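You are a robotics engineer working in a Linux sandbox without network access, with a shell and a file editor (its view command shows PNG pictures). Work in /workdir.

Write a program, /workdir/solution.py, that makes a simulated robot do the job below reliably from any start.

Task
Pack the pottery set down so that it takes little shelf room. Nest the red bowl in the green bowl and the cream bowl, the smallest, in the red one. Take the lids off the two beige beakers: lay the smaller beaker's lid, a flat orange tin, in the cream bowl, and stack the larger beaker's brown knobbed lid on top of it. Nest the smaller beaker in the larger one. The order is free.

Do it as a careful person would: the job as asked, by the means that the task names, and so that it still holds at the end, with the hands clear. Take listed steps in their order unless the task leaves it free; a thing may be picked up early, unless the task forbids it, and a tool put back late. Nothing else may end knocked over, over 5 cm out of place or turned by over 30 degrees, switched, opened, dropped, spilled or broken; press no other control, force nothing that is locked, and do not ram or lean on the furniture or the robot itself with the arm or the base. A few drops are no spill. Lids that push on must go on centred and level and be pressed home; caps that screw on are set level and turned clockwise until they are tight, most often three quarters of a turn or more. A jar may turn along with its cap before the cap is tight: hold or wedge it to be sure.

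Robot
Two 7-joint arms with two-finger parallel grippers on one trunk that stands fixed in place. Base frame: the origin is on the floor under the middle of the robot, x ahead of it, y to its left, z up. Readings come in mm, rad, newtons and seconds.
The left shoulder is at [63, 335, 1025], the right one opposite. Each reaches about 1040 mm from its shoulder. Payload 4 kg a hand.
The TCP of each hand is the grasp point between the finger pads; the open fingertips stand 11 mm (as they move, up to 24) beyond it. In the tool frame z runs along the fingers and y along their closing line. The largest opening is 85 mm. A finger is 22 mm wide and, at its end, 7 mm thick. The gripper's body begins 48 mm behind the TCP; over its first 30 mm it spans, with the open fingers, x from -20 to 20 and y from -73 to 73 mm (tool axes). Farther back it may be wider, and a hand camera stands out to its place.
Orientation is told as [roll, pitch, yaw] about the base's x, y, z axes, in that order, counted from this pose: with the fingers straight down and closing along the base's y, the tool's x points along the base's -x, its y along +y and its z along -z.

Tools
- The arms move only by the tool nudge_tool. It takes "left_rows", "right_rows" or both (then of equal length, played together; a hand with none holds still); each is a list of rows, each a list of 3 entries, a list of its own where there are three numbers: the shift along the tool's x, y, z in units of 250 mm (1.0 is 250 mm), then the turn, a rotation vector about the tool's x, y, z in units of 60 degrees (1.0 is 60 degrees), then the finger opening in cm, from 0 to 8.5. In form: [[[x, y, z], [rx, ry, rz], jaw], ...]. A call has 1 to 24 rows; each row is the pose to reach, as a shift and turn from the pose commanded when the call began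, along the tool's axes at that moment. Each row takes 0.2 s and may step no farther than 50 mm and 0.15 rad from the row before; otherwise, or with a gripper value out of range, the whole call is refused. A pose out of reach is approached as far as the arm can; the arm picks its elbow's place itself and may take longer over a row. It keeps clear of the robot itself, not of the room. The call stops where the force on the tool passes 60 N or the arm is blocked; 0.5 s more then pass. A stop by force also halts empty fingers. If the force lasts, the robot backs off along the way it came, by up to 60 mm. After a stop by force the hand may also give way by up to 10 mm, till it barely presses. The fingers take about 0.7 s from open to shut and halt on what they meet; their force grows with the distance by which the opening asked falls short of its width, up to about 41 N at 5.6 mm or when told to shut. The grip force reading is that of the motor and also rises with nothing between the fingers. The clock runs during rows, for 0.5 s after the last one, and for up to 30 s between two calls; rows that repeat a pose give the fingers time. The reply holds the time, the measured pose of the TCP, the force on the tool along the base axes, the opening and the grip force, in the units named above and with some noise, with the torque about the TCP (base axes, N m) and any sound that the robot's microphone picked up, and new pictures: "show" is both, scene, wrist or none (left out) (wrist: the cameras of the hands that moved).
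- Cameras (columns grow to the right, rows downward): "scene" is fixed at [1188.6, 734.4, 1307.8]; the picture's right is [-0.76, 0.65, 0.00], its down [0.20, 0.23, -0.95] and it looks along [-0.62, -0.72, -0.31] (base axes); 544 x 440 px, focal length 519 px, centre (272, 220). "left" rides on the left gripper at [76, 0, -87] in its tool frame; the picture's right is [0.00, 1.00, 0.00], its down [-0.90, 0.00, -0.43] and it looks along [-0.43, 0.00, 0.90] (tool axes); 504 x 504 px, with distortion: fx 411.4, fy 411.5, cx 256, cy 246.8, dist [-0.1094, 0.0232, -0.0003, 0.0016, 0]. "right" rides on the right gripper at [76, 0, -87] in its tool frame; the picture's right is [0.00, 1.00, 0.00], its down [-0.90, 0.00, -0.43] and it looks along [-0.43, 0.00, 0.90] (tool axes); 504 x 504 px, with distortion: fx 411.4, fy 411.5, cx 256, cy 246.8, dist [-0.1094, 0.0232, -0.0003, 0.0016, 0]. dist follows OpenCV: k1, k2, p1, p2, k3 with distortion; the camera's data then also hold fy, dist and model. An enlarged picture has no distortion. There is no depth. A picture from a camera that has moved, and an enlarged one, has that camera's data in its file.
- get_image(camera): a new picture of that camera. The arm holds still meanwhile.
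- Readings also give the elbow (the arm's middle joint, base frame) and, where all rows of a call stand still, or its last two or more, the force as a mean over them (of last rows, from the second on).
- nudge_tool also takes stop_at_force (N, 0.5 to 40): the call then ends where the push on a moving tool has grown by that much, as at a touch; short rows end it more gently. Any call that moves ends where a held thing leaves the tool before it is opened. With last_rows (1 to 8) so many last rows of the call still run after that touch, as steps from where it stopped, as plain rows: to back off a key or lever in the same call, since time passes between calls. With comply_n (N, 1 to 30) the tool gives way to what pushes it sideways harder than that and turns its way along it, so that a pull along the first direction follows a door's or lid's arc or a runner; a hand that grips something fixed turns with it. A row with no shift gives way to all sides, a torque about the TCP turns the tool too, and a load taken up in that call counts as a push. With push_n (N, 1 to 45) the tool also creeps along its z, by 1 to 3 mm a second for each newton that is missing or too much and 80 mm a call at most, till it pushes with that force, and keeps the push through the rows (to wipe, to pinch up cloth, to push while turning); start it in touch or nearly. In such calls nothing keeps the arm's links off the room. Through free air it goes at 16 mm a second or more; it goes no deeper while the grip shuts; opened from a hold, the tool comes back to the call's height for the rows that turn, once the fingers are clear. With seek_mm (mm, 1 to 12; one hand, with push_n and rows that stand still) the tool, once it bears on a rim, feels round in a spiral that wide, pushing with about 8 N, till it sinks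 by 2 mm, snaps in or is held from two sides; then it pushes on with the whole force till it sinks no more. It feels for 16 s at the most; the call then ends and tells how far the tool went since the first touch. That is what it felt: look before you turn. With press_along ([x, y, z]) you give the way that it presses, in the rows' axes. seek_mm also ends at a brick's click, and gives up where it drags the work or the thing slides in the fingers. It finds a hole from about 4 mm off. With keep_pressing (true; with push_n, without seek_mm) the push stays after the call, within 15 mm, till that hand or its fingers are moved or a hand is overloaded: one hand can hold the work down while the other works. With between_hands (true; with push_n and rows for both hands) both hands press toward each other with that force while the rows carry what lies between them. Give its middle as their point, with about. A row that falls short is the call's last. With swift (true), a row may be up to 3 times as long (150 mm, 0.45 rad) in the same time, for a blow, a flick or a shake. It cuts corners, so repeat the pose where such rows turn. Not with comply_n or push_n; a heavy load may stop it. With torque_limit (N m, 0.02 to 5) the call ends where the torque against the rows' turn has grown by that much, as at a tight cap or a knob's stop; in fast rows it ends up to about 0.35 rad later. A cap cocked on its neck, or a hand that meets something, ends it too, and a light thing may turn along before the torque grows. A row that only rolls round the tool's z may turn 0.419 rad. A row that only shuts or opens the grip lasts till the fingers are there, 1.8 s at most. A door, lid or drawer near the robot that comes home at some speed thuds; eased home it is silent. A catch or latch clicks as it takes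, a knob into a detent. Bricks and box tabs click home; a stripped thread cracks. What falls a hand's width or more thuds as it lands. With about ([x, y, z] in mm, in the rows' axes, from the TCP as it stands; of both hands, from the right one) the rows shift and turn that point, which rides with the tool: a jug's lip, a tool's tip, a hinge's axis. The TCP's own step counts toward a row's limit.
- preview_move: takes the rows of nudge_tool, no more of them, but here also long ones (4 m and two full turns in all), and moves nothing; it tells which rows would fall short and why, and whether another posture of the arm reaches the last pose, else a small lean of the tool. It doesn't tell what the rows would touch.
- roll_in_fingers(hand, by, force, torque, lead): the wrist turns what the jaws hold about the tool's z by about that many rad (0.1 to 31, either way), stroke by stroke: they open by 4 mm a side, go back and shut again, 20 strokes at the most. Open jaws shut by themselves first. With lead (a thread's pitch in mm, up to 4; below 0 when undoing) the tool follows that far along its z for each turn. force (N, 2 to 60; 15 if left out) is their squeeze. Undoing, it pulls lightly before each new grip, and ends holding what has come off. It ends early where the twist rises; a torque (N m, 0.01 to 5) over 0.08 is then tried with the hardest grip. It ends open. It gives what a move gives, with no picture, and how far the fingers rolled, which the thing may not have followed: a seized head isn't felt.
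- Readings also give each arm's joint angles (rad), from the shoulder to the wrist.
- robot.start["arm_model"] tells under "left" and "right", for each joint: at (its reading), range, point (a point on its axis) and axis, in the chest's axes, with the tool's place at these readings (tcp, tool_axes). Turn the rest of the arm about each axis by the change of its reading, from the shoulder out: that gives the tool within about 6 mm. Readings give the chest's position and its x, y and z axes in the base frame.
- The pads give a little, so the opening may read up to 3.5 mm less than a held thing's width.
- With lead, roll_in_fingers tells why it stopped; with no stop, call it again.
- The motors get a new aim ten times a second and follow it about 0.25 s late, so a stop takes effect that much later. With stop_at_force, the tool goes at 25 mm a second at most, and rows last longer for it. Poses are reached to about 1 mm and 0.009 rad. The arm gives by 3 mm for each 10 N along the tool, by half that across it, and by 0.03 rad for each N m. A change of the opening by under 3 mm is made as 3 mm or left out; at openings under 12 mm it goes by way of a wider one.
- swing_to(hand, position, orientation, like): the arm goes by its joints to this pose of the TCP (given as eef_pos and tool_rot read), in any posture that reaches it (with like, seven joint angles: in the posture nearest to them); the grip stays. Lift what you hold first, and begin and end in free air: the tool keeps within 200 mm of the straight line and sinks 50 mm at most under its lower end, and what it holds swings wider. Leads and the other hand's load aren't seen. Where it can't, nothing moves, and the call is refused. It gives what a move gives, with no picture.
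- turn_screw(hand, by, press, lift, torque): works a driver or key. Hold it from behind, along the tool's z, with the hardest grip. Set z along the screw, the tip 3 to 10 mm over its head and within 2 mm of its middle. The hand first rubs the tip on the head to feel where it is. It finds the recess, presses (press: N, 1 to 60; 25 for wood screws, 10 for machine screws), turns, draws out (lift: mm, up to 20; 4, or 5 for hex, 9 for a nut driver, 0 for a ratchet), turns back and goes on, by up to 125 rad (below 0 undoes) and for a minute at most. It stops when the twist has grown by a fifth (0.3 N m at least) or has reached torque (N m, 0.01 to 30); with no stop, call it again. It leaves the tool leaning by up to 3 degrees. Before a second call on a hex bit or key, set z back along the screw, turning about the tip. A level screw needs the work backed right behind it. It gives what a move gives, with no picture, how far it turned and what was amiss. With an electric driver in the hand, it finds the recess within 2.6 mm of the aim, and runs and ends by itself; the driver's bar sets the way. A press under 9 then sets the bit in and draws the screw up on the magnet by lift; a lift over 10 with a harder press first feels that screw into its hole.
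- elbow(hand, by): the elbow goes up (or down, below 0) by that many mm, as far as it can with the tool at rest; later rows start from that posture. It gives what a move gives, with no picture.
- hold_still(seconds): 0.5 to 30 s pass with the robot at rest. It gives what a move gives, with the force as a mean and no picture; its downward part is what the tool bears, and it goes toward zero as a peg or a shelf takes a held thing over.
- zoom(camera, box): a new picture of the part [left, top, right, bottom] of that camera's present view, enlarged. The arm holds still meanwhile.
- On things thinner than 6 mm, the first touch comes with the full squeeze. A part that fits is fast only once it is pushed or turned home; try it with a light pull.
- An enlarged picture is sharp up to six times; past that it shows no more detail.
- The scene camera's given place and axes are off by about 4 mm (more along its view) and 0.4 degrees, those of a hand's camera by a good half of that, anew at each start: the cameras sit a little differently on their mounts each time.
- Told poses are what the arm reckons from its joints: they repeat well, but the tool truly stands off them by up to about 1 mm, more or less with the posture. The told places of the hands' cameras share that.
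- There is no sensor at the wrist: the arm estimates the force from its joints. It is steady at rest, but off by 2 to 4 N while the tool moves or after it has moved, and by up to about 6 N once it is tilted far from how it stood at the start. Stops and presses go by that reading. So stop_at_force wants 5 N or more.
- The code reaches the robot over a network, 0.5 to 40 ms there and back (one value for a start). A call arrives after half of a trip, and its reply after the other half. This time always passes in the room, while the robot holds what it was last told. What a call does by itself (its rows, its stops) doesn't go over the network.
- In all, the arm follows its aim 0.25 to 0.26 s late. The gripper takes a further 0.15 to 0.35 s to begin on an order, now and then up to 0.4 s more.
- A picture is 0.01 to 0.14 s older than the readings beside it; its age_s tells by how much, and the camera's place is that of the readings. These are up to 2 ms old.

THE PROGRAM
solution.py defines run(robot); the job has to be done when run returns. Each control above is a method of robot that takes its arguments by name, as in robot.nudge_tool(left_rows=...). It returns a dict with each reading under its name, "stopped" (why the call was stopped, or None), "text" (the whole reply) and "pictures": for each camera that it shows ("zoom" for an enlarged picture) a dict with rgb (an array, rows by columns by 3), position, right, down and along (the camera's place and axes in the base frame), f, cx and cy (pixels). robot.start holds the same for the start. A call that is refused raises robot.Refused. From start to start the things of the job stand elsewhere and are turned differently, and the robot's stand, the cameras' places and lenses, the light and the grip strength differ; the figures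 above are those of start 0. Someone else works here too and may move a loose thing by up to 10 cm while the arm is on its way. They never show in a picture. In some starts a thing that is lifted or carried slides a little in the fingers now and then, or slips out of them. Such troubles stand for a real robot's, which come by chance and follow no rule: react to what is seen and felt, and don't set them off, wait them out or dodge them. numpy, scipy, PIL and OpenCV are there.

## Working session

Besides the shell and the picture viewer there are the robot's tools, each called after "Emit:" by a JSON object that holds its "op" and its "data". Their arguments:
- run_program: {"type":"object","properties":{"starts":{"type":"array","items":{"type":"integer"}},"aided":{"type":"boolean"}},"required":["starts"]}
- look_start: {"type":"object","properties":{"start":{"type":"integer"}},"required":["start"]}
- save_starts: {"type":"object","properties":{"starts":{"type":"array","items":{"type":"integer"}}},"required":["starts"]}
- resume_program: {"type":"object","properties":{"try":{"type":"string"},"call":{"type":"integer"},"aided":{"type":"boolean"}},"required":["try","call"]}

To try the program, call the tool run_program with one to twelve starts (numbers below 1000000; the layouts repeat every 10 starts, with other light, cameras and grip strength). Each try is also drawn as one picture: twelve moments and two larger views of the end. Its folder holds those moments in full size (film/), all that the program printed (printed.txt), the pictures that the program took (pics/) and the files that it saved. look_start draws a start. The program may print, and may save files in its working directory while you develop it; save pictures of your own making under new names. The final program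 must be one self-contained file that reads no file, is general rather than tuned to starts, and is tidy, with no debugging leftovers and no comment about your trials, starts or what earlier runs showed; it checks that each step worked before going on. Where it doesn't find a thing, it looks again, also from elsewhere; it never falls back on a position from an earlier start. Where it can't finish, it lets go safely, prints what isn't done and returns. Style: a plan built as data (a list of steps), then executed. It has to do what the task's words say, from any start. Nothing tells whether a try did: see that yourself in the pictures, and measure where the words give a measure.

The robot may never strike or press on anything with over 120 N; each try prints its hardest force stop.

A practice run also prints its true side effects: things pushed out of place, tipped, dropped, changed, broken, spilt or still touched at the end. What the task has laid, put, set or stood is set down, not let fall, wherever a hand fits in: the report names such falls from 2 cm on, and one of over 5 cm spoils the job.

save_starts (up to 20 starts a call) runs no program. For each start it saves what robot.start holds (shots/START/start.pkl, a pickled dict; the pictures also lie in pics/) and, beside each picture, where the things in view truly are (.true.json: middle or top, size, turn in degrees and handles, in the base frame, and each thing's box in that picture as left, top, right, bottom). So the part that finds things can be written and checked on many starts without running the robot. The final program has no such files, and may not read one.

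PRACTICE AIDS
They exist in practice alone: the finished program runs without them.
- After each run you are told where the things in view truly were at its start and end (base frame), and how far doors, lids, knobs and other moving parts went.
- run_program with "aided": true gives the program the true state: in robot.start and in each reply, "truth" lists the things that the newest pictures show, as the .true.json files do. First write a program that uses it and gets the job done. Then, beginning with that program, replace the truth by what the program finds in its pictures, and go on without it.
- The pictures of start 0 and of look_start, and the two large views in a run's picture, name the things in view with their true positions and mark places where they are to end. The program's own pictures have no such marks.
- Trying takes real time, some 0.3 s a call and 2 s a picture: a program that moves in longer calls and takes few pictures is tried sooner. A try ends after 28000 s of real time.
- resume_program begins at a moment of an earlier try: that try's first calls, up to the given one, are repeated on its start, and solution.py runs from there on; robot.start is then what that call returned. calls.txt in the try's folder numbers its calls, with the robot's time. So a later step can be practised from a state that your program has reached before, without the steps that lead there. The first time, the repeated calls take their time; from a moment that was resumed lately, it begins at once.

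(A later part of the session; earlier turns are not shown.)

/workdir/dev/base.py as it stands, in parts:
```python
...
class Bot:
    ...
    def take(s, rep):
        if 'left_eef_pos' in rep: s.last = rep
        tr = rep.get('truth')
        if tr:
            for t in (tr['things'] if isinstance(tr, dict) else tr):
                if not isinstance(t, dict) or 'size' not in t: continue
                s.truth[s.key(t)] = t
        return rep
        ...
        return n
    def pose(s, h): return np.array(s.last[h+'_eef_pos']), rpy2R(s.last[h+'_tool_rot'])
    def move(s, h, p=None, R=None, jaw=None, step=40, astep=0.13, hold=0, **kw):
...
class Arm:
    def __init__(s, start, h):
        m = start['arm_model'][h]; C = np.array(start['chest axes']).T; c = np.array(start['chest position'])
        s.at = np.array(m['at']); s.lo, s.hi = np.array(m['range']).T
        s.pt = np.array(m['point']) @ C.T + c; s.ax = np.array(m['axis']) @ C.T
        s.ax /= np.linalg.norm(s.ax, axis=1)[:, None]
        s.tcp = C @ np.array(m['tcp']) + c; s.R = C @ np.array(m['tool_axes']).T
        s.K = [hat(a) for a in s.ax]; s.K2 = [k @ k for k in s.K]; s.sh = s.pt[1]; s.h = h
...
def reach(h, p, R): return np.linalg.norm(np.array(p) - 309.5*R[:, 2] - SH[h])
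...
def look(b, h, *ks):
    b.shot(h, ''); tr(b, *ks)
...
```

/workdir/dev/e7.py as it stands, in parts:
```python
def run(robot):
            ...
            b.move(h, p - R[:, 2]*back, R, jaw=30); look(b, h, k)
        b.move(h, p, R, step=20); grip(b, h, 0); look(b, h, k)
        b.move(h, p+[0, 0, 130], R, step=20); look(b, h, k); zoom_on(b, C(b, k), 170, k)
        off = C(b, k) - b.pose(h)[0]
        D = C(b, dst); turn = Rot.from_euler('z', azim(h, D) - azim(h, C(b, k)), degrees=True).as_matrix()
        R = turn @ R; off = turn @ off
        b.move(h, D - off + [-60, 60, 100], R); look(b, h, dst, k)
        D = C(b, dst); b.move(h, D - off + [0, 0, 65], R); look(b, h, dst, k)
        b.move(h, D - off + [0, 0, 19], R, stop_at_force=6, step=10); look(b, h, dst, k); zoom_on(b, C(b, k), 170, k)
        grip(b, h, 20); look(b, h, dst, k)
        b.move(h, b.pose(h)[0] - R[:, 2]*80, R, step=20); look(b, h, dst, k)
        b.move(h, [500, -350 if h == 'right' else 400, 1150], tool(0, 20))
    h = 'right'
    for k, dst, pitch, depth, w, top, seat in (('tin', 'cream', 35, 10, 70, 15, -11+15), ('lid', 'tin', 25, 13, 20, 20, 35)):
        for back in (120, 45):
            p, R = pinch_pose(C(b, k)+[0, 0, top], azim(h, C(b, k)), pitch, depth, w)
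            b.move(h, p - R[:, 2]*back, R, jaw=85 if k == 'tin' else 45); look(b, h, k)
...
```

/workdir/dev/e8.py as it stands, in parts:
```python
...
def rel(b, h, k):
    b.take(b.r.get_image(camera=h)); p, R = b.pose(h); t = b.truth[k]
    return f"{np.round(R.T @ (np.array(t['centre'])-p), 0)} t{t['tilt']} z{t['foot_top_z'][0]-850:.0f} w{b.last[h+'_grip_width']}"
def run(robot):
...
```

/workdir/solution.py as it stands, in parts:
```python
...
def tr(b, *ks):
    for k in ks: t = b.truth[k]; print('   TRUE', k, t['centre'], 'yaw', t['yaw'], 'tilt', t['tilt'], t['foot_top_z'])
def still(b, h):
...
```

```bash
mkdir -p /workdir/dev/src && cd /workdir/dev/src && cat > a_head.py <<'EOF'
"""Pack a pottery set: nest three bowls, stack two lids in them, nest two beakers.

Lengths are in mm, in the base frame; angles are in degrees unless named otherwise.
"""
import itertools
import math
from dataclasses import dataclass, field

import cv2
import numpy as np
from scipy.optimize import least_squares
from scipy.spatial.transform import Rotation


# ----------------------------------------------------------------------------------------------
# The set and the plan
# ----------------------------------------------------------------------------------------------

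@dataclass(frozen=True)
class Shape:
    """A round piece: its outline, and how it is taken."""
    label: str
    outline: tuple          # (radius, height) from the foot up
    grip: str               # "rim": one finger on each side of the wall; "pinch": across the top
    width: float            # what lies between the pads
    opening: float          # of the jaws on the way in
    depth: float            # how far below the top the pads reach

    @property
    def radius(self):
        return max(r for r, _ in self.outline)

    @property
    def height(self):
        return self.outline[-1][1]


SHAPES = {
    "green": Shape("green bowl", ((32, 0), (58, 28), (65, 56)), "rim", 4, 32, 13),
    "red": Shape("red bowl", ((29, 0), (53, 28), (60, 56)), "rim", 4, 32, 13),
    "cream": Shape("cream bowl", ((27, 0), (49, 28), (55, 56)), "rim", 4, 32, 13),
    "large": Shape("larger beaker", ((31, 0), (43, 28), (42, 94)), "rim", 4, 32, 13),
    "small": Shape("smaller beaker", ((26, 0), (35, 30), (29, 70)), "pinch", 55, 80, 9),
    "tin": Shape("orange tin", ((35, 0), (35, 30)), "pinch", 70, 85, 9),
    "lid": Shape("brown lid", ((36, 0), (43, 7), (10, 21), (10, 40)), "pinch", 20, 50, 13),
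}

# How far the foot of a piece lies over the foot of the piece that bears it.
SEATS = {("tin", "small"): 70, ("lid", "large"): 94, ("red", "green"): 6, ("cream", "red"): 6,
         ("tin", "cream"): 20, ("lid", "tin"): 30, ("small", "large"): 6}


@dataclass(frozen=True)
class Step:
    """Put `piece` in or on `onto`."""
    piece: str
    onto: str
    needs: tuple            # pieces that have to be in their places before
    finger_gap: float       # least height of the fingertips over the top of `onto`
    max_pitch: float        # most lean of the hand, about the closing line, that leaves it room
    feel: bool = False      # go down until it touches


PLAN = [
    Step("red", "green", (), 4, 45),
    Step("cream", "red", ("red",), 4, 45),
    Step("tin", "cream", ("red", "cream"), -5, 55),
    Step("lid", "tin", ("red", "cream", "tin"), 0, 50, feel=True),
    Step("small", "large", ("tin", "lid"), -6, 55, feel=True),
]


class Trouble(Exception):
    """Something did not go as planned; the step is begun again from a fresh look."""


# ----------------------------------------------------------------------------------------------
# Geometry
# ----------------------------------------------------------------------------------------------

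UP = np.array([0.0, 0.0, 1.0])
FINGERS_DOWN = np.diag([-1.0, 1.0, -1.0])


@dataclass
class Place:
    """Where a piece is: the middle of its foot, and its axis."""
    foot: np.ndarray
    axis: np.ndarray = field(default_factory=UP.copy)

    @property
    def tilt(self):
        return math.degrees(math.acos(np.clip(self.axis[2], -1, 1)))

    def at(self, height):
        return self.foot + height * self.axis


def norm(v):
    return float(np.linalg.norm(v))


def unit(v):
    return np.asarray(v, float) / max(norm(v), 1e-9)


def turn(axis, degrees):
    return Rotation.from_rotvec(unit(axis) * math.radians(degrees)).as_matrix()


def turn_onto(a, b):
    """The least rotation that takes direction a to direction b."""
    across = np.cross(a, b)
    return turn(across, math.degrees(math.atan2(norm(across), np.dot(a, b))))


def bearing(v):
    return math.degrees(math.atan2(v[1], v[0]))


def wrap(degrees, period=360):
    return (degrees + period / 2) % period - period / 2


def apart(a, b):
    """Distance in plan."""
    return norm(np.asarray(a)[:2] - np.asarray(b)[:2])


def pitched(pitch, yaw=0.0):
    """Tool axes with the fingers leaning forward by pitch, the camera on top."""
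    return turn(UP, yaw) @ turn([0, -1, 0], pitch) @ np.diag([1.0, -1.0, -1.0])


def fingertip(opening):
    """How far the fingertips stand beyond the TCP; they swing on 57 mm links."""
    return math.sqrt(57.15 ** 2 - (opening / 2 - 5.8) ** 2) - 32.85


EOF
cat > c_hand.py <<'EOF'
# ----------------------------------------------------------------------------------------------
# One arm
# ----------------------------------------------------------------------------------------------

class Slipped(Trouble):
    """The piece left the fingers."""


class Hand:
    """Moves one arm along poses (TCP, tool axes) of the base frame."""
    TOUCH = 7               # N

    def __init__(self, robot, name):
        self.robot, self.name, self.reading = robot, name, robot.start
        self.jaw = 85.0
        self.holding = None     # name of the held piece
        self.held = None        # its place in the tool frame
        model = robot.start["arm_model"][name]
        chest = np.array(robot.start["chest axes"]).T
        points = np.array(model["point"]) @ chest.T + robot.start["chest position"]
        self.shoulder = points[1]
        self.span = norm(points[3] - points[1]) + norm(points[5] - points[3]) - 11
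        self.wrist = norm(np.subtract(model["tcp"], model["point"][5]))
        self.wrist_limit = math.degrees(model["range"][5][1]) - 5
        self.side = 1 if name == "left" else -1

    @property
    def pose(self):
        axes = Rotation.from_euler("xyz", self.reading[self.name + "_tool_rot"]).as_matrix()
        return np.array(self.reading[self.name + "_eef_pos"]), axes @ FINGERS_DOWN

    @property
    def width(self):
        return self.reading[self.name + "_grip_width"]

    def toward(self, point):
        return bearing(np.asarray(point) - self.shoulder)

    def heading(self, tcp, axes):
        """Bearing of the tool's x, counted so that it never jumps within the wrist's range."""
        return self.toward(tcp) + wrap(bearing(axes[:, 0]) - self.toward(tcp))

    def spare_reach(self, tcp, axes):
        """How much farther the wrist could go; below 0 the pose is out of reach."""
        arm = tcp - self.wrist * axes[:, 2] - self.shoulder
        bend = math.degrees(math.acos(np.clip(unit(arm) @ axes[:, 2], -1, 1)))
        slack = math.degrees(math.acos(min(1.0, norm(arm) / (self.span + 11))))
        return min(self.span - norm(arm), norm(arm) - 300,
                   5 * (self.wrist_limit - bend + 1.1 * slack))

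    def eased(self, tcp, axes):
        """The pose, with the tool leaning outward as far as it takes to reach it."""
        across = np.cross(tcp - self.shoulder, UP)
        for lean in range(0, 60, 2):
            leaning = turn(across, lean) @ axes
            if self.spare_reach(tcp, leaning) >= 0:
                return tcp, leaning
        return tcp, axes

    def _nudge(self, rows, **options):
        self.reading = self.robot.nudge_tool(**{self.name + "_rows": rows}, **options)
        stopped = self.reading["stopped"]
        if self.holding and stopped and "left the tool" in stopped:
            raise Slipped(f"the {SHAPES[self.holding].label} slipped out")
        return stopped

    def follow(self, poses, pace=40.0, feel=False):
        """Go through the poses at `pace` mm a row. With `feel`, stop at a touch and return True."""
        track = [self.pose, *poses]
        spins = [Rotation.from_matrix(a[1].T @ b[1]).as_rotvec() for a, b in zip(track, track[1:])]
        costs = [max(norm(b[0] - a[0]) / pace, norm(spin) / 0.12, 1e-6)
                 for a, b, spin in zip(track, track[1:], spins)]
        marks = np.r_[0, np.cumsum(costs)]
        aims = []
        for mark in np.linspace(0, marks[-1], math.ceil(marks[-1]) + 1)[1:]:
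            k = min(np.searchsorted(marks, mark), len(costs)) - 1
            part = (mark - marks[k]) / costs[k]
            aims.append((track[k][0] + part * (track[k + 1][0] - track[k][0]),
                         track[k][1] @ Rotation.from_rotvec(part * spins[k]).as_matrix()))
        options = {"stop_at_force": self.TOUCH} if feel else {}
        for first in range(0, len(aims), 24):
            tcp, axes = self.pose
            batch = aims[first:first + 24]
            rows = [[(axes.T @ (p - tcp) / 250).tolist(),
                     (Rotation.from_matrix(axes.T @ a).as_rotvec(degrees=True) / 60).tolist(),
                     self.jaw / 10] for p, a in batch]
            stopped = self._nudge(rows, **options)
            if stopped and feel:
                return True
            tcp, axes = self.pose
            twist = Rotation.from_matrix(axes.T @ batch[-1][1]).magnitude()
            if stopped or norm(tcp - batch[-1][0]) > 5 or twist > 0.04:
                raise Trouble(f"the {self.name} hand did not get there ({stopped or 'out of reach'})")
        return False

    def shift(self, by, pace=20.0, feel=False):
        tcp, axes = self.pose
        return self.follow([self.eased(tcp + by, axes)], pace, feel)

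    def set_jaw(self, opening):
        self.jaw = float(np.clip(opening, 0, 85))
        self._nudge([[[0, 0, 0], [0, 0, 0], self.jaw / 10]] * 3)
        return self.width

    def let_go(self, opening):
        self.holding = self.held = None
        return self.set_jaw(opening)

    def unwind(self, tcp, axes):
        """Swing through free air to a pose, in the plain elbow-up posture."""
        like = [-self.side * math.radians(self.toward(tcp)), 0.2, 0.0, 1.2, 0.0, 1.2, 0.0]
        angles = Rotation.from_matrix(axes @ FINGERS_DOWN).as_euler("xyz")
        self.reading = self.robot.swing_to(hand=self.name, position=tcp.tolist(),
                                           orientation=angles.tolist(), like=like)

    def held_place(self, pose=None):
        tcp, axes = pose or self.pose
        return Place(tcp + axes @ self.held.foot, axes @ self.held.axis)

    def note_held(self, place):
        tcp, axes = self.pose
        self.held = Place(axes.T @ (place.foot - tcp), axes.T @ place.axis)


# ----------------------------------------------------------------------------------------------
# Grips, clearance and routes
# ----------------------------------------------------------------------------------------------

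@dataclass
class Grip:
    """The TCP and the tool's axes against an upright piece's foot, the fingers leaning along x."""
    offset: np.ndarray
    axes: np.ndarray
    pitch: float = 0.0

    def pose(self, foot, yaw):
        spin = turn(UP, yaw)
        return foot + spin @ self.offset, spin @ self.axes


def make_grip(offset, axes, pitch=0.0):
    back = turn(UP, -bearing(axes[:, 2]))
    return Grip(back @ offset, back @ axes, pitch)


def grips_for(shape, max_pitch):
    """The ways to take a piece; a leaning hand reaches farther and grips with its lower corner."""
    for pitch in np.arange(5 if shape.grip == "pinch" else 0, max_pitch + 1, 5):
        pad = np.array([-min(7, pitch / 4), 0, fingertip(shape.width)])
        if shape.grip == "pinch":
            axes = pitched(pitch)
            yield make_grip((shape.height - shape.depth) * UP - axes @ pad, axes, pitch)
            continue
        (knee, knee_height), (rim, height) = shape.outline[-2:]
        wall = pitched(math.degrees(math.atan2(rim - knee, height - knee_height)))
        spot = np.array([shape.width / 2 - rim, 0, height]) + shape.depth * wall[:, 2]
        for roll in (90, -90):
            axes = wall @ turn(UP, roll) @ turn([0, 1, 0], pitch)
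            yield make_grip(spot - axes @ pad, axes, pitch)


def hand_balls(opening):
    """The hand as balls (x, y, z, radius) in the tool frame; the first two are the fingertips."""
    tip, half = fingertip(opening), opening / 2
    pairs = [(half + 5, tip - 10, 10), (half + 7, tip - 28, 12), (half + 18, tip - 48, 16),
             (half / 2 + 36, -60, 18)]
    balls = [(0, s * y, z, r) for y, z, r in pairs for s in (1, -1)]
    balls += [(0, 0, -80, 34), (0, 0, -125, 42), (-38, 0, -105, 20), (86, 0, -101, 23),
              (62, 25, -155, 26), (62, -25, -155, 26)]
    return np.array(balls + [(0, 0, -z, 48) for z in (185, 245, 305)], float)


def discs_of(pose, opening, shape=None, place=None):
    """Hand and held piece as level discs (x, y, lowest z, radius)."""
    tcp, axes = pose
    balls = hand_balls(opening)
    discs = np.c_[tcp + balls[:, :3] @ axes.T, balls[:, 3]]
    discs[:, 2] -= balls[:, 3]
    if shape is None:
        return discs
    sag = math.sin(math.radians(place.tilt))
    rings = list(shape.outline)
    rings += [((a[0] + b[0]) / 2, (a[1] + b[1]) / 2) for a, b in zip(rings, rings[1:])]
    return np.vstack([discs, [(*(place.at(z) - r * sag * UP), r) for r, z in rings]])


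def overlap(discs, posts, margin):
    """How far the discs must rise to clear the posts (x, y, top, radius) within margin of them."""
    if not len(posts):
        return -1e3
    gap = np.linalg.norm(discs[:, None, :2] - posts[None, :, :2], axis=2)
    near = gap < discs[:, None, 3] + posts[None, :, 3] + margin
    return float(np.where(near, posts[None, :, 2] - discs[:, None, 2], -1e3).max())


def blend(hand, start, end, part):
    """Tool axes part of the way from one pose to another, turning about the vertical."""
    swing = hand.heading(*end) - hand.heading(*start)
    first = turn(UP, part * swing) @ start[1]
    last = turn(UP, (part - 1) * swing) @ end[1]
    rest = Rotation.from_matrix(first.T @ last).as_rotvec()
    return first @ Rotation.from_rotvec(part * rest).as_matrix()


EOF
```

```text
(no output)
```

```bash
cd /workdir/dev/src && cat > d_job.py <<'EOF'
# ----------------------------------------------------------------------------------------------
# The job
# ----------------------------------------------------------------------------------------------

class Packer:
    """Keeps track of the pieces and carries out the steps."""

    def __init__(self, robot):
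        self.robot = robot
        self.hands = [Hand(robot, "left"), Hand(robot, "right")]
        self.places = {}
        self.homes = []         # where pieces were first seen: the table is known to lie between
        self.table = 0.0

    # ---- what stands where ----

    def stack(self, name):
        """The pieces that stand in one pile with this one, itself included."""
        foot = self.places[name].foot
        return [n for n, place in self.places.items() if apart(place.foot, foot) < 25]

    def posts(self, skip=()):
        """The pieces that stand, as upright cylinders (x, y, top, radius)."""
        held = [hand.holding for hand in self.hands]
        posts = []
        for name, place in self.places.items():
            if name not in skip and name not in held:
                sag = math.sin(math.radians(place.tilt))
                posts += [(*(place.at(z) + r * sag * UP), r) for r, z in SHAPES[name].outline]
        return np.array(posts)

    def seat(self, step):
        return self.places[step.onto].foot + SEATS[step.piece, step.onto] * UP

    def is_done(self, step):
        place, seat = self.places[step.piece], self.seat(step)
        return apart(place.foot, seat) < 14 and abs(place.foot[2] - seat[2]) < 9 and place.tilt < 14

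    def over_table(self, point):
        hull = cv2.convexHull(np.float32(self.homes))
        return cv2.pointPolygonTest(hull, (float(point[0]), float(point[1])), True) > -20

    # ---- moving about ----

    def route(self, hand, goal, via):
        """Poses from here to the goal, each as low as what stands near it allows."""
        start = hand.pose
        corners = np.array([start[0][:2], *via, goal[0][:2]])
        marks = np.r_[0, np.cumsum(np.linalg.norm(np.diff(corners, axis=0), axis=1) + 1e-6)]
        swing = abs(hand.heading(*goal) - hand.heading(*start))
        parts = np.linspace(0, 1, 2 + int(marks[-1] / 15 + swing / 8))
        floor = self.table + (25 if hand.holding else 150)
        posts, poses = self.posts(), []
        for part in parts:
            plan = [np.interp(part * marks[-1], marks, corners[:, k]) for k in (0, 1)]
            pose = np.array([*plan, 0.0]), blend(hand, start, goal, part)
            discs = self.discs(hand, pose)
            pose[0][2] = max(floor - discs[:, 2].min(), overlap(discs, posts, 22) + 10)
            poses.append(pose)
        heights = np.array([pose[0][2] for pose in poses])
        heights[0], heights[-1] = max(heights[0], start[0][2]), max(heights[-1], goal[0][2])
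        ramp = np.abs(parts[:, None] - parts[None, :]) * marks[-1] * 0.8
        for pose, height in zip(poses, (heights[None, :] - ramp).max(axis=1)):
            pose[0][2] = height
        return poses, marks[-1]

    def discs(self, hand, pose):
        if hand.holding:
            return discs_of(pose, hand.width, SHAPES[hand.holding], hand.held_place(pose))
        return discs_of(pose, hand.jaw)

    def travel(self, hand, goal):
        """Go to the goal or, with a piece, to the lowest free height over it."""
        for other in self.hands:
            if other is not hand:
                self.park(other)
        self.go(hand, goal)

    def go(self, hand, goal):
        start = hand.pose[0]
        vias = [()]
        if hand.holding and apart(start, goal[0]) > 120:
            across = unit(np.cross(goal[0] - start, UP))
            carried = hand.held_place().foot - start
            for part, aside in itertools.product((0.3, 0.5, 0.7), (-120, -80, -40, 40, 80, 120)):
                via = start + part * (goal[0] - start) + aside * across
                if self.over_table(via + carried):
                    vias.append((via[:2],))
        routes = [self.route(hand, goal, via) for via in vias]
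        poses, _ = min(routes, key=lambda r: np.mean([p[2] for p, _ in r[0]]) + 0.12 * r[1])
        if not hand.holding:
            poses.append(goal)
        rise = [(start + part * (poses[0][0] - start), poses[0][1]) for part in (0.33, 0.67)]
        hand.follow([hand.eased(*pose) for pose in rise + poses], 30 if hand.holding else 45)

    def park(self, hand):
        spot = np.array([hand.shoulder[0] + 330, hand.shoulder[1] + 150 * hand.side, self.table + 330])
        if norm(hand.pose[0] - spot) > 20:
            self.go(hand, (spot, pitched(15)))

    # ---- choosing a hand and a grip ----

    def yaws(self, hand, grip, foot, opening, skip, rise):
        """{yaw: cost} of the ways round an upright piece from which the hand reaches it freely."""
        posts, found = self.posts(skip), {}
        for aside in range(-100, 101, 10):
            yaw = hand.toward(foot) + aside
            tcp, axes = grip.pose(foot, yaw)
            spare = hand.spare_reach(tcp + rise * UP, axes)
            if spare < 0 or abs(hand.heading(tcp, axes) - hand.toward(tcp)) > 135:
                continue
            discs = np.vstack([discs_of((tcp - back * axes[:, 2], axes), opening) for back in (0, 45)])
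            if overlap(discs, posts, 3) < 0:
                tight = sum(overlap(discs, posts, margin) > -8 for margin in (10, 20, 35))
                found[yaw] = abs(aside) / 40 + 2 * tight + max(0, 20 - spare) / 10
        return found

    def yaws_to_take(self, hand, grip, name, foot=None):
        skip = [name] if foot is not None else self.stack(name)
        foot = self.places[name].foot if foot is None else foot
        return self.roomy(name, self.yaws(hand, grip, foot, SHAPES[name].opening, skip, 15))

    def yaws_to_put(self, hand, grip, name, foot, onto=None):
        skip = [name] + (self.stack(onto) if onto else [])
        top = self.places[onto].at(SHAPES[onto].height)[2] if onto else foot[2]
        rise = min(max(top - foot[2], 0) + 10, 60)
        return self.roomy(name, self.yaws(hand, grip, foot, SHAPES[name].width + 16, skip, rise))

    @staticmethod
    def roomy(name, yaws):
        """The beakers are not quite round: prefer yaws that leave room to turn both ways."""
        if name != "small":
            return yaws
        return {yaw: cost + 4 * sum(not any(abs(yaw + by - y) < 1 for y in yaws) for by in (-20, 20))
                for yaw, cost in yaws.items()}

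    def best_way(self, name, target, onto, max_pitch, start=None):
        """(cost, hand, grip, yaw) of the best grip that both takes the piece and puts it down."""
        ways = []
        for hand, grip in itertools.product(self.hands, grips_for(SHAPES[name], max_pitch)):
            take = self.yaws_to_take(hand, grip, name, start)
            put = take and self.yaws_to_put(hand, grip, name, target, onto)
            if put:
                yaw = min(take, key=take.get)
                ways.append((take[yaw] + min(put.values()) + grip.pitch / 10, hand, grip, yaw))
        return min(ways, key=lambda way: way[0], default=None)

    def free_spots(self, name):
        """Places on the table, between where the pieces stood, with room for this piece."""
        posts, spots = self.posts([name]), []
        for (a, b), part in itertools.product(itertools.combinations(self.homes, 2), (0, 1, 0.5, 0.25, 0.75)):
            spot = np.array([*(a + part * (b - a)), self.table])
            room = np.min(np.linalg.norm(posts[:, :2] - spot[:2], axis=1) - posts[:, 3])
            if room > SHAPES[name].radius + 35 and all(apart(spot, other) > 50 for other in spots):
                spots.append(spot)
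        return spots

    def best_relay(self, step):
        """(spot, way) for a halt on the table from which the step can be done."""
        relays = []
        for spot in self.free_spots(step.piece):
            there = self.best_way(step.piece, spot, None, 60)
            onward = there and self.best_way(step.piece, self.seat(step), step.onto, step.max_pitch, spot)
            if onward:
                length = apart(self.places[step.piece].foot, spot) + apart(spot, self.seat(step))
                relays.append((there[0] + 2 * onward[0] + length / 150, spot, there))
        if not relays:
            raise Trouble(f"no way to bring the {SHAPES[step.piece].label} to its place")
        return min(relays, key=lambda relay: relay[0])[1:]

    # ---- taking and putting ----

    def take(self, hand, grip, yaw, name):
        shape, planned = SHAPES[name], self.places[name].foot
        hand.jaw = shape.opening
        for back in (110, 40):
            tcp, axes = grip.pose(self.places[name].foot, yaw)
            tcp = tcp - back * axes[:, 2]
            if back > 50:
                tcp[2] += max(0, overlap(discs_of((tcp, axes), hand.jaw), self.posts(), 15) + 10)
                self.travel(hand, (tcp, axes))
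            else:
                hand.follow([(tcp, axes)])
            if not self.look_at(hand, name):
                raise Trouble(f"the {shape.label} is not where it was")
            if norm(self.places[name].foot - planned) > 15:
                raise Trouble(f"the {shape.label} has moved")
        tcp, axes = grip.pose(self.places[name].foot, yaw)
        hand.follow([(tcp - 35 * axes[:, 2], axes)])
        if hand.follow([(tcp, axes)], 10, feel=True):
            raise Trouble(f"the fingers met something at the {shape.label}")
        width = hand.set_jaw(0)
        if name == "small":
            width = self.find_narrow_side(hand, grip, yaw, width)
        if not max(shape.width - 6, 1.5) < width < shape.width + 11:
            raise Trouble(f"missed the {shape.label} (the jaws read {width:.0f} mm)")
        hand.holding = name
        hand.note_held(self.places[name])
        hand.shift(14 * UP, 10)
        self.look_held(hand)

    def find_narrow_side(self, hand, grip, yaw, width):
        """Grip the smaller beaker anew, turned a little, until the pads lie on its narrow sides."""
        foot = self.places["small"].foot
        free = self.yaws_to_take(hand, grip, "small")
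        tried = {yaw: width}
        for by in (20, -20):
            if width > 57.5 and any(abs(yaw + by - other) < 6 for other in free):
                tried[yaw + by] = width = self.regrip(hand, grip.pose(foot, yaw + by))
        best = min(tried, key=tried.get)
        return width if width < tried[best] + 0.5 else self.regrip(hand, grip.pose(foot, best))

    @staticmethod
    def regrip(hand, pose):
        hand.set_jaw(SHAPES["small"].opening)
        hand.follow([pose], 10)
        return hand.set_jaw(0)

    @staticmethod
    def level_grip(hand):
        """The grip as it now is, turned so that the held piece is upright."""
        axes = hand.pose[1]
        axes = turn_onto(axes @ hand.held.axis, UP) @ axes
        return make_grip(-axes @ hand.held.foot, axes)

    def put_pose(self, hand, foot, yaw=None, onto=None):
        """Pose that stands the held piece on the foot place, with the tool's x at that bearing."""
        grip = self.level_grip(hand)
        if yaw is None:
            yaws = self.yaws_to_put(hand, grip, hand.holding, foot, onto)
            if not yaws:
                raise Trouble(f"cannot reach there with the {SHAPES[hand.holding].label} as it is held")
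            return grip.pose(foot, min(yaws, key=yaws.get))
        return grip.pose(foot, yaw - bearing(grip.axes[:, 0]))

    def set_down(self, hand, spot):
        """Stand the held piece on the table."""
        name = hand.holding
        pose = self.put_pose(hand, spot)
        self.travel(hand, pose)
        self.look_held(hand)
        tcp, axes = self.put_pose(hand, spot, bearing(pose[1][:, 0]))
        hand.follow([hand.eased(tcp + 12 * UP, axes)], 20)
        hand.follow([(tcp - 2 * UP, axes)], 5, feel=True)
        self.release(hand, Place(spot.copy()), SHAPES[name].opening)

    def release(self, hand, place, opening):
        name = hand.holding
        self.places[name] = place
        hand.let_go(opening)
        axes = hand.pose[1]
        hand.shift(22 * unit(UP - axes[:, 2]), 8)
        hand.jaw = 85
        hand.shift(-75 * axes[:, 2] + 15 * UP, 30)
        if not self.look_at(hand, name):
            raise Trouble(f"the {SHAPES[name].label} is not where it was put")

    def put(self, hand, step):
        shape, label = SHAPES[step.piece], SHAPES[step.onto].label
        planned = self.seat(step)
        pose = self.put_pose(hand, planned, onto=step.onto)
        self.travel(hand, self.peek_pose(hand, pose, step.onto))
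        self.look_held(hand)
        if not self.look_at(hand, step.onto):
            raise Trouble(f"the {label} is not where it was")
        if apart(self.seat(step), planned) > 15:
            return self.put(hand, step)
        yaw = bearing(pose[1][:, 0])
        self.travel(hand, self.put_pose(hand, self.seat(step), yaw))
        self.look_held(hand)
        for by in (0, 20, -20, 10, -10, 30) if step.piece == "small" else (0,):
            tcp, axes = self.put_pose(hand, self.seat(step), yaw + by)
            top = self.places[step.onto].at(SHAPES[step.onto].height)[2]
            tips = discs_of((tcp, axes), hand.width)[:2, 2].min() - 11 * abs(axes[2, 0]) * 0.3
            short = max(top + step.finger_gap - tips, -3 if step.feel else 0)
            hand.follow([hand.eased(np.r_[tcp[:2], hand.pose[0][2]], axes)], 10)
            hand.follow([hand.eased(tcp + (short + rise) * UP, axes) for rise in np.linspace(hand.pose[0][2] - tcp[2] - short, 0, 5)[1:]], 5, feel=True)
            left = hand.pose[0][2] - tcp[2] - short
            print("   put", step.piece, "by", by, "short", round(short, 1), "left", round(left, 1))
            self.look_held(hand)
            if left < 12:
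                break
            hand.shift(8 * UP, 5)
        else:
            raise Trouble(f"the {shape.label} does not go into the {label}")
        self.release(hand, Place(self.seat(step)), hand.width + (14 if shape.grip == "rim" or step.piece == "lid" else 6))

    def peek_pose(self, hand, pose, name):
        """A pose near the given one from which the camera sees past the held piece."""
        tcp, axes = pose
        back = -unit(axes[:, 0] * [1, 1, 0])
        height = self.places[name].at(SHAPES[name].height)[2] + 12 - hand.held_place(pose).foot[2]
        ways = [turn(UP, by) @ back for by in (0, 30, -30, 60, -60, 90, -90, 120, -120)]
        foot = hand.held_place(pose).foot
        way = next((w for w in ways if self.over_table(foot + 80 * w)), back)
        return tcp + 80 * way + height * UP, axes

    def do(self, step):
        way = self.best_way(step.piece, self.seat(step), step.onto, step.max_pitch)
        if way is None:
            spot, (_, hand, grip, yaw) = self.best_relay(step)
            print("relay", step.piece, hand.name, grip.pitch, round(yaw), spot.round())
            self.take(hand, grip, yaw, step.piece)
            self.set_down(hand, spot)
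        else:
            _, hand, grip, yaw = way
            print("direct", step.piece, hand.name, grip.pitch, round(yaw), round(way[0], 1))
            self.take(hand, grip, yaw, step.piece)
            self.put(hand, step)

    def recover(self):
        for hand in self.hands:
            name = hand.holding
            if name and hand.width > max(1.5, SHAPES[name].width - 8):
                here = hand.held_place().foot
                self.set_down(hand, min(self.free_spots(name), key=lambda spot: apart(spot, here)))
            elif hand.pose[0][2] < self.table + 200:
                hand.let_go(85 if name else max(hand.jaw, hand.width + 15))
                hand.shift(-50 * hand.pose[1][:, 2] + 10 * UP)
        self.survey()

    def work(self):
        for hand in self.hands:
            tcp = np.array([hand.shoulder[0] + 400, hand.shoulder[1], hand.shoulder[2] + 230])
            hand.unwind(tcp, pitched(30))
        self.survey()
        for place in self.places.values():
            if all(apart(place.foot, home) > 30 for home in self.homes):
                self.homes.append(place.foot[:2].copy())
        for attempt in range(14):
            left = [step for step in PLAN if not self.is_done(step)]
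            if not left:
                break
            try:
                self.do(left[0])
            except Trouble as trouble:
                print("TROUBLE", trouble)
                self.recover()
        for hand in self.hands:
            self.park(hand)
        print("left:", [step.piece for step in PLAN if not self.is_done(step)])


EOF
cat > x_aided.py <<'EOF'
import pickle, traceback
LOG = []; TRUTH = {}
def tkey(t):
    n = t['name']; m = max(t['size'])
    if n.startswith('tin of'): return 'tin'
    if 'teapot lid' in n: return 'lid'
    if 'beaker' in n: return 'large' if m > 85 else 'small'
    if 'bowl' in n: return 'green' if m > 125 else 'red' if m > 115 else 'cream'
    return n
def snap(self, hand, kind, name=None, cam=None):
    rep = self.robot.get_image(camera=cam or hand.name)
    now = {tkey(t): t for t in rep.get('truth', []) if 'size' in t}
    for k, t in now.items():
        if k in SHAPES and k in TRUTH and k != hand.holding and k != name and norm(np.subtract(t['centre'], TRUTH[k]['centre'])) > 12: print('   [moved]', k, TRUTH[k]['centre'], t['centre'])
    TRUTH.update(now)
    pic = dict(rep['pictures'][cam or hand.name]); pic['rgb'] = cv2.imencode('.png', pic['rgb'])[1]
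    LOG.append(dict(kind=kind, name=name, hand=hand.name, pic=pic, now=now, truth=dict(TRUTH), pose=hand.pose, width=hand.width, holding=hand.holding,
                    held=hand.held and (hand.held.foot, hand.held.axis), places={k: (v.foot.copy(), v.axis.copy()) for k, v in self.places.items()}, t=rep.get('time_s')))
    return now
def tplace(k, t): return Place(np.array(t['centre']) - SHAPES[k].height/2*UP)
def survey(self):
    if not self.table: self.table = 850.
    for hand in self.hands:
        hand.jaw = 85
        for y in (120, -170) :
            goal = np.array([hand.shoulder[0]+520, hand.shoulder[1]+y*hand.side, hand.shoulder[2]+255]), pitched(36)
            self.travel(hand, goal)
            for k, t in snap(self, hand, 'survey').items():
                if k in SHAPES: self.places[k] = tplace(k, t)
    print('survey', {k: (t['centre'], t['tilt']) for k, t in TRUTH.items() if k in SHAPES and t['tilt'] > 3})
def look_at(self, hand, name):
    now = snap(self, hand, 'at', name)
    if name not in now: return False
    new = tplace(name, now[name]); d = new.foot - self.places[name].foot
    if norm(d) > 3 or now[name]['tilt'] > 2: print('   at', name, d.round(), 'tilt', now[name]['tilt'], 't', LOG[-1]['t'])
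    if norm(d) > 15:
        for n in self.stack(name):
            if n != hand.holding: self.places[n] = tplace(n, TRUTH[n])
    self.places[name] = new
    return True
def look_held(self, hand):
    name = hand.holding; now = snap(self, hand, 'held', name)
    if name in now:
        old = hand.held_place(); new = Place(np.array(now[name]['centre']) - SHAPES[name].height/2*old.axis, old.axis)
        if norm(new.foot-old.foot) > 2.5 or now[name]['tilt'] > 3: print('   held', name, (new.foot-old.foot).round(), 'tilt', now[name]['tilt'], round(old.tilt), 'w', hand.width, 'z', now[name]['foot_top_z'][0]-850)
        hand.note_held(new)
Packer.survey, Packer.look_at, Packer.look_held = survey, look_at, look_held
def run(robot):
    try: Packer(robot).work()
    except Exception: print(traceback.format_exc()[-700:])
    print({k: (t['centre'], t['tilt']) for k, t in TRUTH.items() if k in SHAPES})
    pickle.dump(LOG, open('log.pkl', 'wb'))
EOF
cat a_head.py c_hand.py d_job.py x_aided.py > ../../solution.py; python3 -c "import ast;ast.parse(open('/workdir/solution.py').read())"; df -h /workdir | tail -1
```

```text
/dev/vda        252G  1.7G   80G   2% /
```

Emit:
{"op": "run_program", "data": {"starts": [0,5], "aided": true}}

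```text
start 0: the program ran to its end; ended at 216 s after 187 calls; force stops 0; side effects: none; picture: runs/011_start0/film.png
truly, at the start (base frame, mm): stoneware bowl middle [641.0, 11.0, 878.0], turned 156.0 degrees; stoneware bowl middle [809.0, -210.0, 878.0], turned -13.0 degrees; stoneware bowl middle [689.0, 364.0, 878.0], turned 147.0 degrees; tin of encaustic wax middle [846.0, -31.0, 935.0], turned 38.0 degrees; teapot lid middle [656.0, -272.0, 964.0], turned -64.0 degrees; bisque beaker middle [846.0, -31.0, 885.0], turned 38.0 degrees; bisque beaker middle [656.0, -272.0, 897.0], turned -64.0 degrees
truly, at the end (base frame, mm): stoneware bowl middle [796.0, -217.0, 884.0], turned 98.0 degrees; stoneware bowl middle [796.0, -217.0, 878.0], turned -36.0 degrees; stoneware bowl middle [796.0, -217.0, 890.0], turned 102.0 degrees; tin of encaustic wax middle [796.0, -217.0, 896.0], turned 14.0 degrees; teapot lid middle [797.0, -217.0, 931.0], turned -62.0 degrees; bisque beaker middle [654.0, -274.0, 892.0], turned 4.0 degrees; bisque beaker middle [654.0, -274.0, 897.0], turned -66.0 degrees
survey {}
direct red right 0 31 0.8
   held red [ 1. -8.  1.] tilt 2 0 w 5.2 z 10.0
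   held red [ 0. -0. -0.] tilt 4 2 w 5.2 z 78.0
   put red by 0 short 12.1 left -0.3
   at red [ 0.  0. 10.] tilt 2 t None
direct red right 5 9 0.8
   held red [-4. -2. -1.] tilt 1 0 w 3.5 z 27.0
   at green [-5. -2.  0.] tilt 0 t None
   put red by 0 short 12.5 left -0.3
   at red [ 0.  1. 10.] tilt 1 t None
direct red right 5 -1 1.0
   held red [ -4.  -1. -13.] tilt 4 0 w 3.5 z 12.0
   held red [ -8.   2. -10.] tilt 16 0 w 4.0 z 84.0
   at green [-4.  1.  0.] tilt 0 t None
   held red [ 0. -1. -1.] tilt 17 0 w 4.0 z 46.0
   put red by 0 short 0 left 6.9
   held red [ 4. -1.  5.] tilt 10 0 w 4.0 z 5.0
   at red [ 4.  0. 12.] tilt 10 t None
direct red right 5 -1 1.0
   at red [0. 0. 0.] tilt 10 t None
   at red [0. 0. 0.] tilt 10 t None
   [moved] green [807.0, -212.0, 878.0] [796.0, -217.0, 878.0]
   held red [-8. -5.  6.] tilt 1 0 w 3.5 z 36.0
   held red [ 2. -1. -4.] tilt 2 0 w 3.5 z 108.0
   at green [-4. -6.  0.] tilt 0 t None
   put red by 0 short 14.5 left -0.5
direct cream left 45 3 4.5
   held cream [-6.  0.  1.] tilt 3 0 w 7.5 z 12.0
   put cream by 0 short 13.1 left -0.1
direct tin right 30 21 4.5
   put tin by 0 short 9.6 left -1.2
   at tin [ 0.  0. -1.] tilt 3 t None
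direct lid right 15 6 1.5
   at tin [0. 0. 0.] tilt 3 t None
   put lid by 0 short -3 left 2.5
direct small right 30 21 3.3
   held small [-0.  0. -7.] tilt 1 0 w 53.5 z 98.0
   put small by 0 short 14.6 left 1.4
left: []
{'red': ([796.0, -217.0, 884.0], 0), 'green': ([796.0, -217.0, 878.0], 0), 'cream': ([796.0, -217.0, 890.0], 0), 'tin': ([796.0, -217.0, 896.0], 0), 'lid': ([797.0, -217.0, 931.0], 0), 'small': ([654.0, -274.0, 892.0], 1), 'large': ([654.0, -274.0, 897.0], 0)}

start 5: the program ran to its end; ended at 189 s after 145 calls; force stops 0; side effects: none; picture: runs/011_start5/film.png
truly, at the start (base frame, mm): stoneware bowl middle [777.0, 125.0, 878.0], turned -15.0 degrees; stoneware bowl middle [797.0, -77.0, 878.0], turned 18.0 degrees; stoneware bowl middle [724.0, 441.0, 878.0], turned 61.0 degrees; tin of encaustic wax middle [950.0, 20.0, 935.0], turned -90.0 degrees; teapot lid middle [727.0, -297.0, 964.0], turned 163.0 degrees; bisque beaker middle [950.0, 20.0, 885.0], turned -90.0 degrees; bisque beaker middle [727.0, -297.0, 897.0], turned 163.0 degrees
truly, at the end (base frame, mm): stoneware bowl middle [796.0, -78.0, 884.0], turned -27.0 degrees; stoneware bowl middle [796.0, -77.0, 878.0], turned 18.0 degrees; stoneware bowl middle [796.0, -78.0, 890.0], turned 22.0 degrees; teapot lid middle [796.0, -80.0, 930.0], turned 179.0 degrees; bisque beaker middle [724.0, -296.0, 892.0], turned -136.0 degrees; bisque beaker middle [724.0, -295.0, 897.0], turned 158.0 degrees
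survey {}
direct red right 20 43 2.4
   at red [-26. -74.   0.] tilt 0 t None
TROUBLE the red bowl has moved
survey {}
direct red right 0 29 0.0
   put red by 0 short 12.6 left -0.8
direct cream left 30 9 3.0
   held cream [ 2. -4.  1.] tilt 2 0 w 3.6 z 11.0
   put cream by 0 short 10.7 left 0.7
direct tin left 55 -19 5.5
   put tin by 0 short 11.3 left -0.3
   at tin [-1. -2. -1.] tilt 9 t None
direct lid right 20 3 2.4
   at tin [0. 0. 0.] tilt 9 t None
   put lid by 0 short -3 left 1.6
direct small left 55 -19 5.5
   put small by 0 short 22.1 left 38.5
   put small by 20 short 22.5 left 36.0
   put small by -20 short 22.0 left 3.1
   at small [-3.  1.  1.] tilt 1 t None
left: []
{'red': ([796.0, -78.0, 884.0], 0), 'green': ([796.0, -77.0, 878.0], 0), 'cream': ([796.0, -78.0, 890.0], 0), 'tin': ([796.0, -78.0, 895.0], 0), 'lid': ([796.0, -80.0, 930.0], 0), 'small': ([724.0, -296.0, 892.0], 1), 'large': ([724.0, -295.0, 897.0], 0)}
```

```bash
cd /workdir/dev/src && python3 - <<'EOF'
s=open('d_job.py').read()
s=s.replace("""        self.table = 0.0

""","""        self.table = 0.0
        self.released = {}      # bearing of the jaws when a bowl was last let go in another

""",1)
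s=s.replace("""            return grip.pose(foot, min(yaws, key=yaws.get))
""","""            if onto and SHAPES[hand.holding].grip == "rim":
                for yaw in yaws:
                    jaws = yaw + bearing(grip.axes[:, 1])
                    if hand.holding in self.released:
                        yaws[yaw] += 2 * math.cos(math.radians(8 * (jaws - self.released[hand.holding])))
                    elif onto in self.released:
                        yaws[yaw] -= math.cos(math.radians(8 * (jaws - self.released[onto])))
            return grip.pose(foot, min(yaws, key=yaws.get))
""")
s=s.replace("""        self.release(hand, Place(self.seat(step)), hand""","""        self.released[step.piece] = bearing(hand.pose[1][:, 1])
        print("   yaws", TRUTH[step.piece]['yaw'], TRUTH[step.onto]['yaw'], "rel", wrap(TRUTH[step.piece]['yaw'] - TRUTH[step.onto]['yaw'], 45 if shape.grip == 'rim' else 60), "jaws", round(wrap(self.released[step.piece] - TRUTH[step.piece]['yaw'], 45 if shape.grip == 'rim' else 60)), hand.width)
        self.release(hand, Place(self.seat(step)), hand""")
s=s.replace("abs(place.foot[2] - seat[2]) < 9","abs(place.foot[2] - seat[2]) < 5")
open('d_job.py','w').write(s)
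s=open('a_head.py').read()
s=s.replace('("tin", "cream"): 20','("tin", "cream"): 19')
open('a_head.py','w').write(s)
EOF
cat a_head.py c_hand.py d_job.py x_aided.py > ../../solution.py
```

```text
(no output)
```

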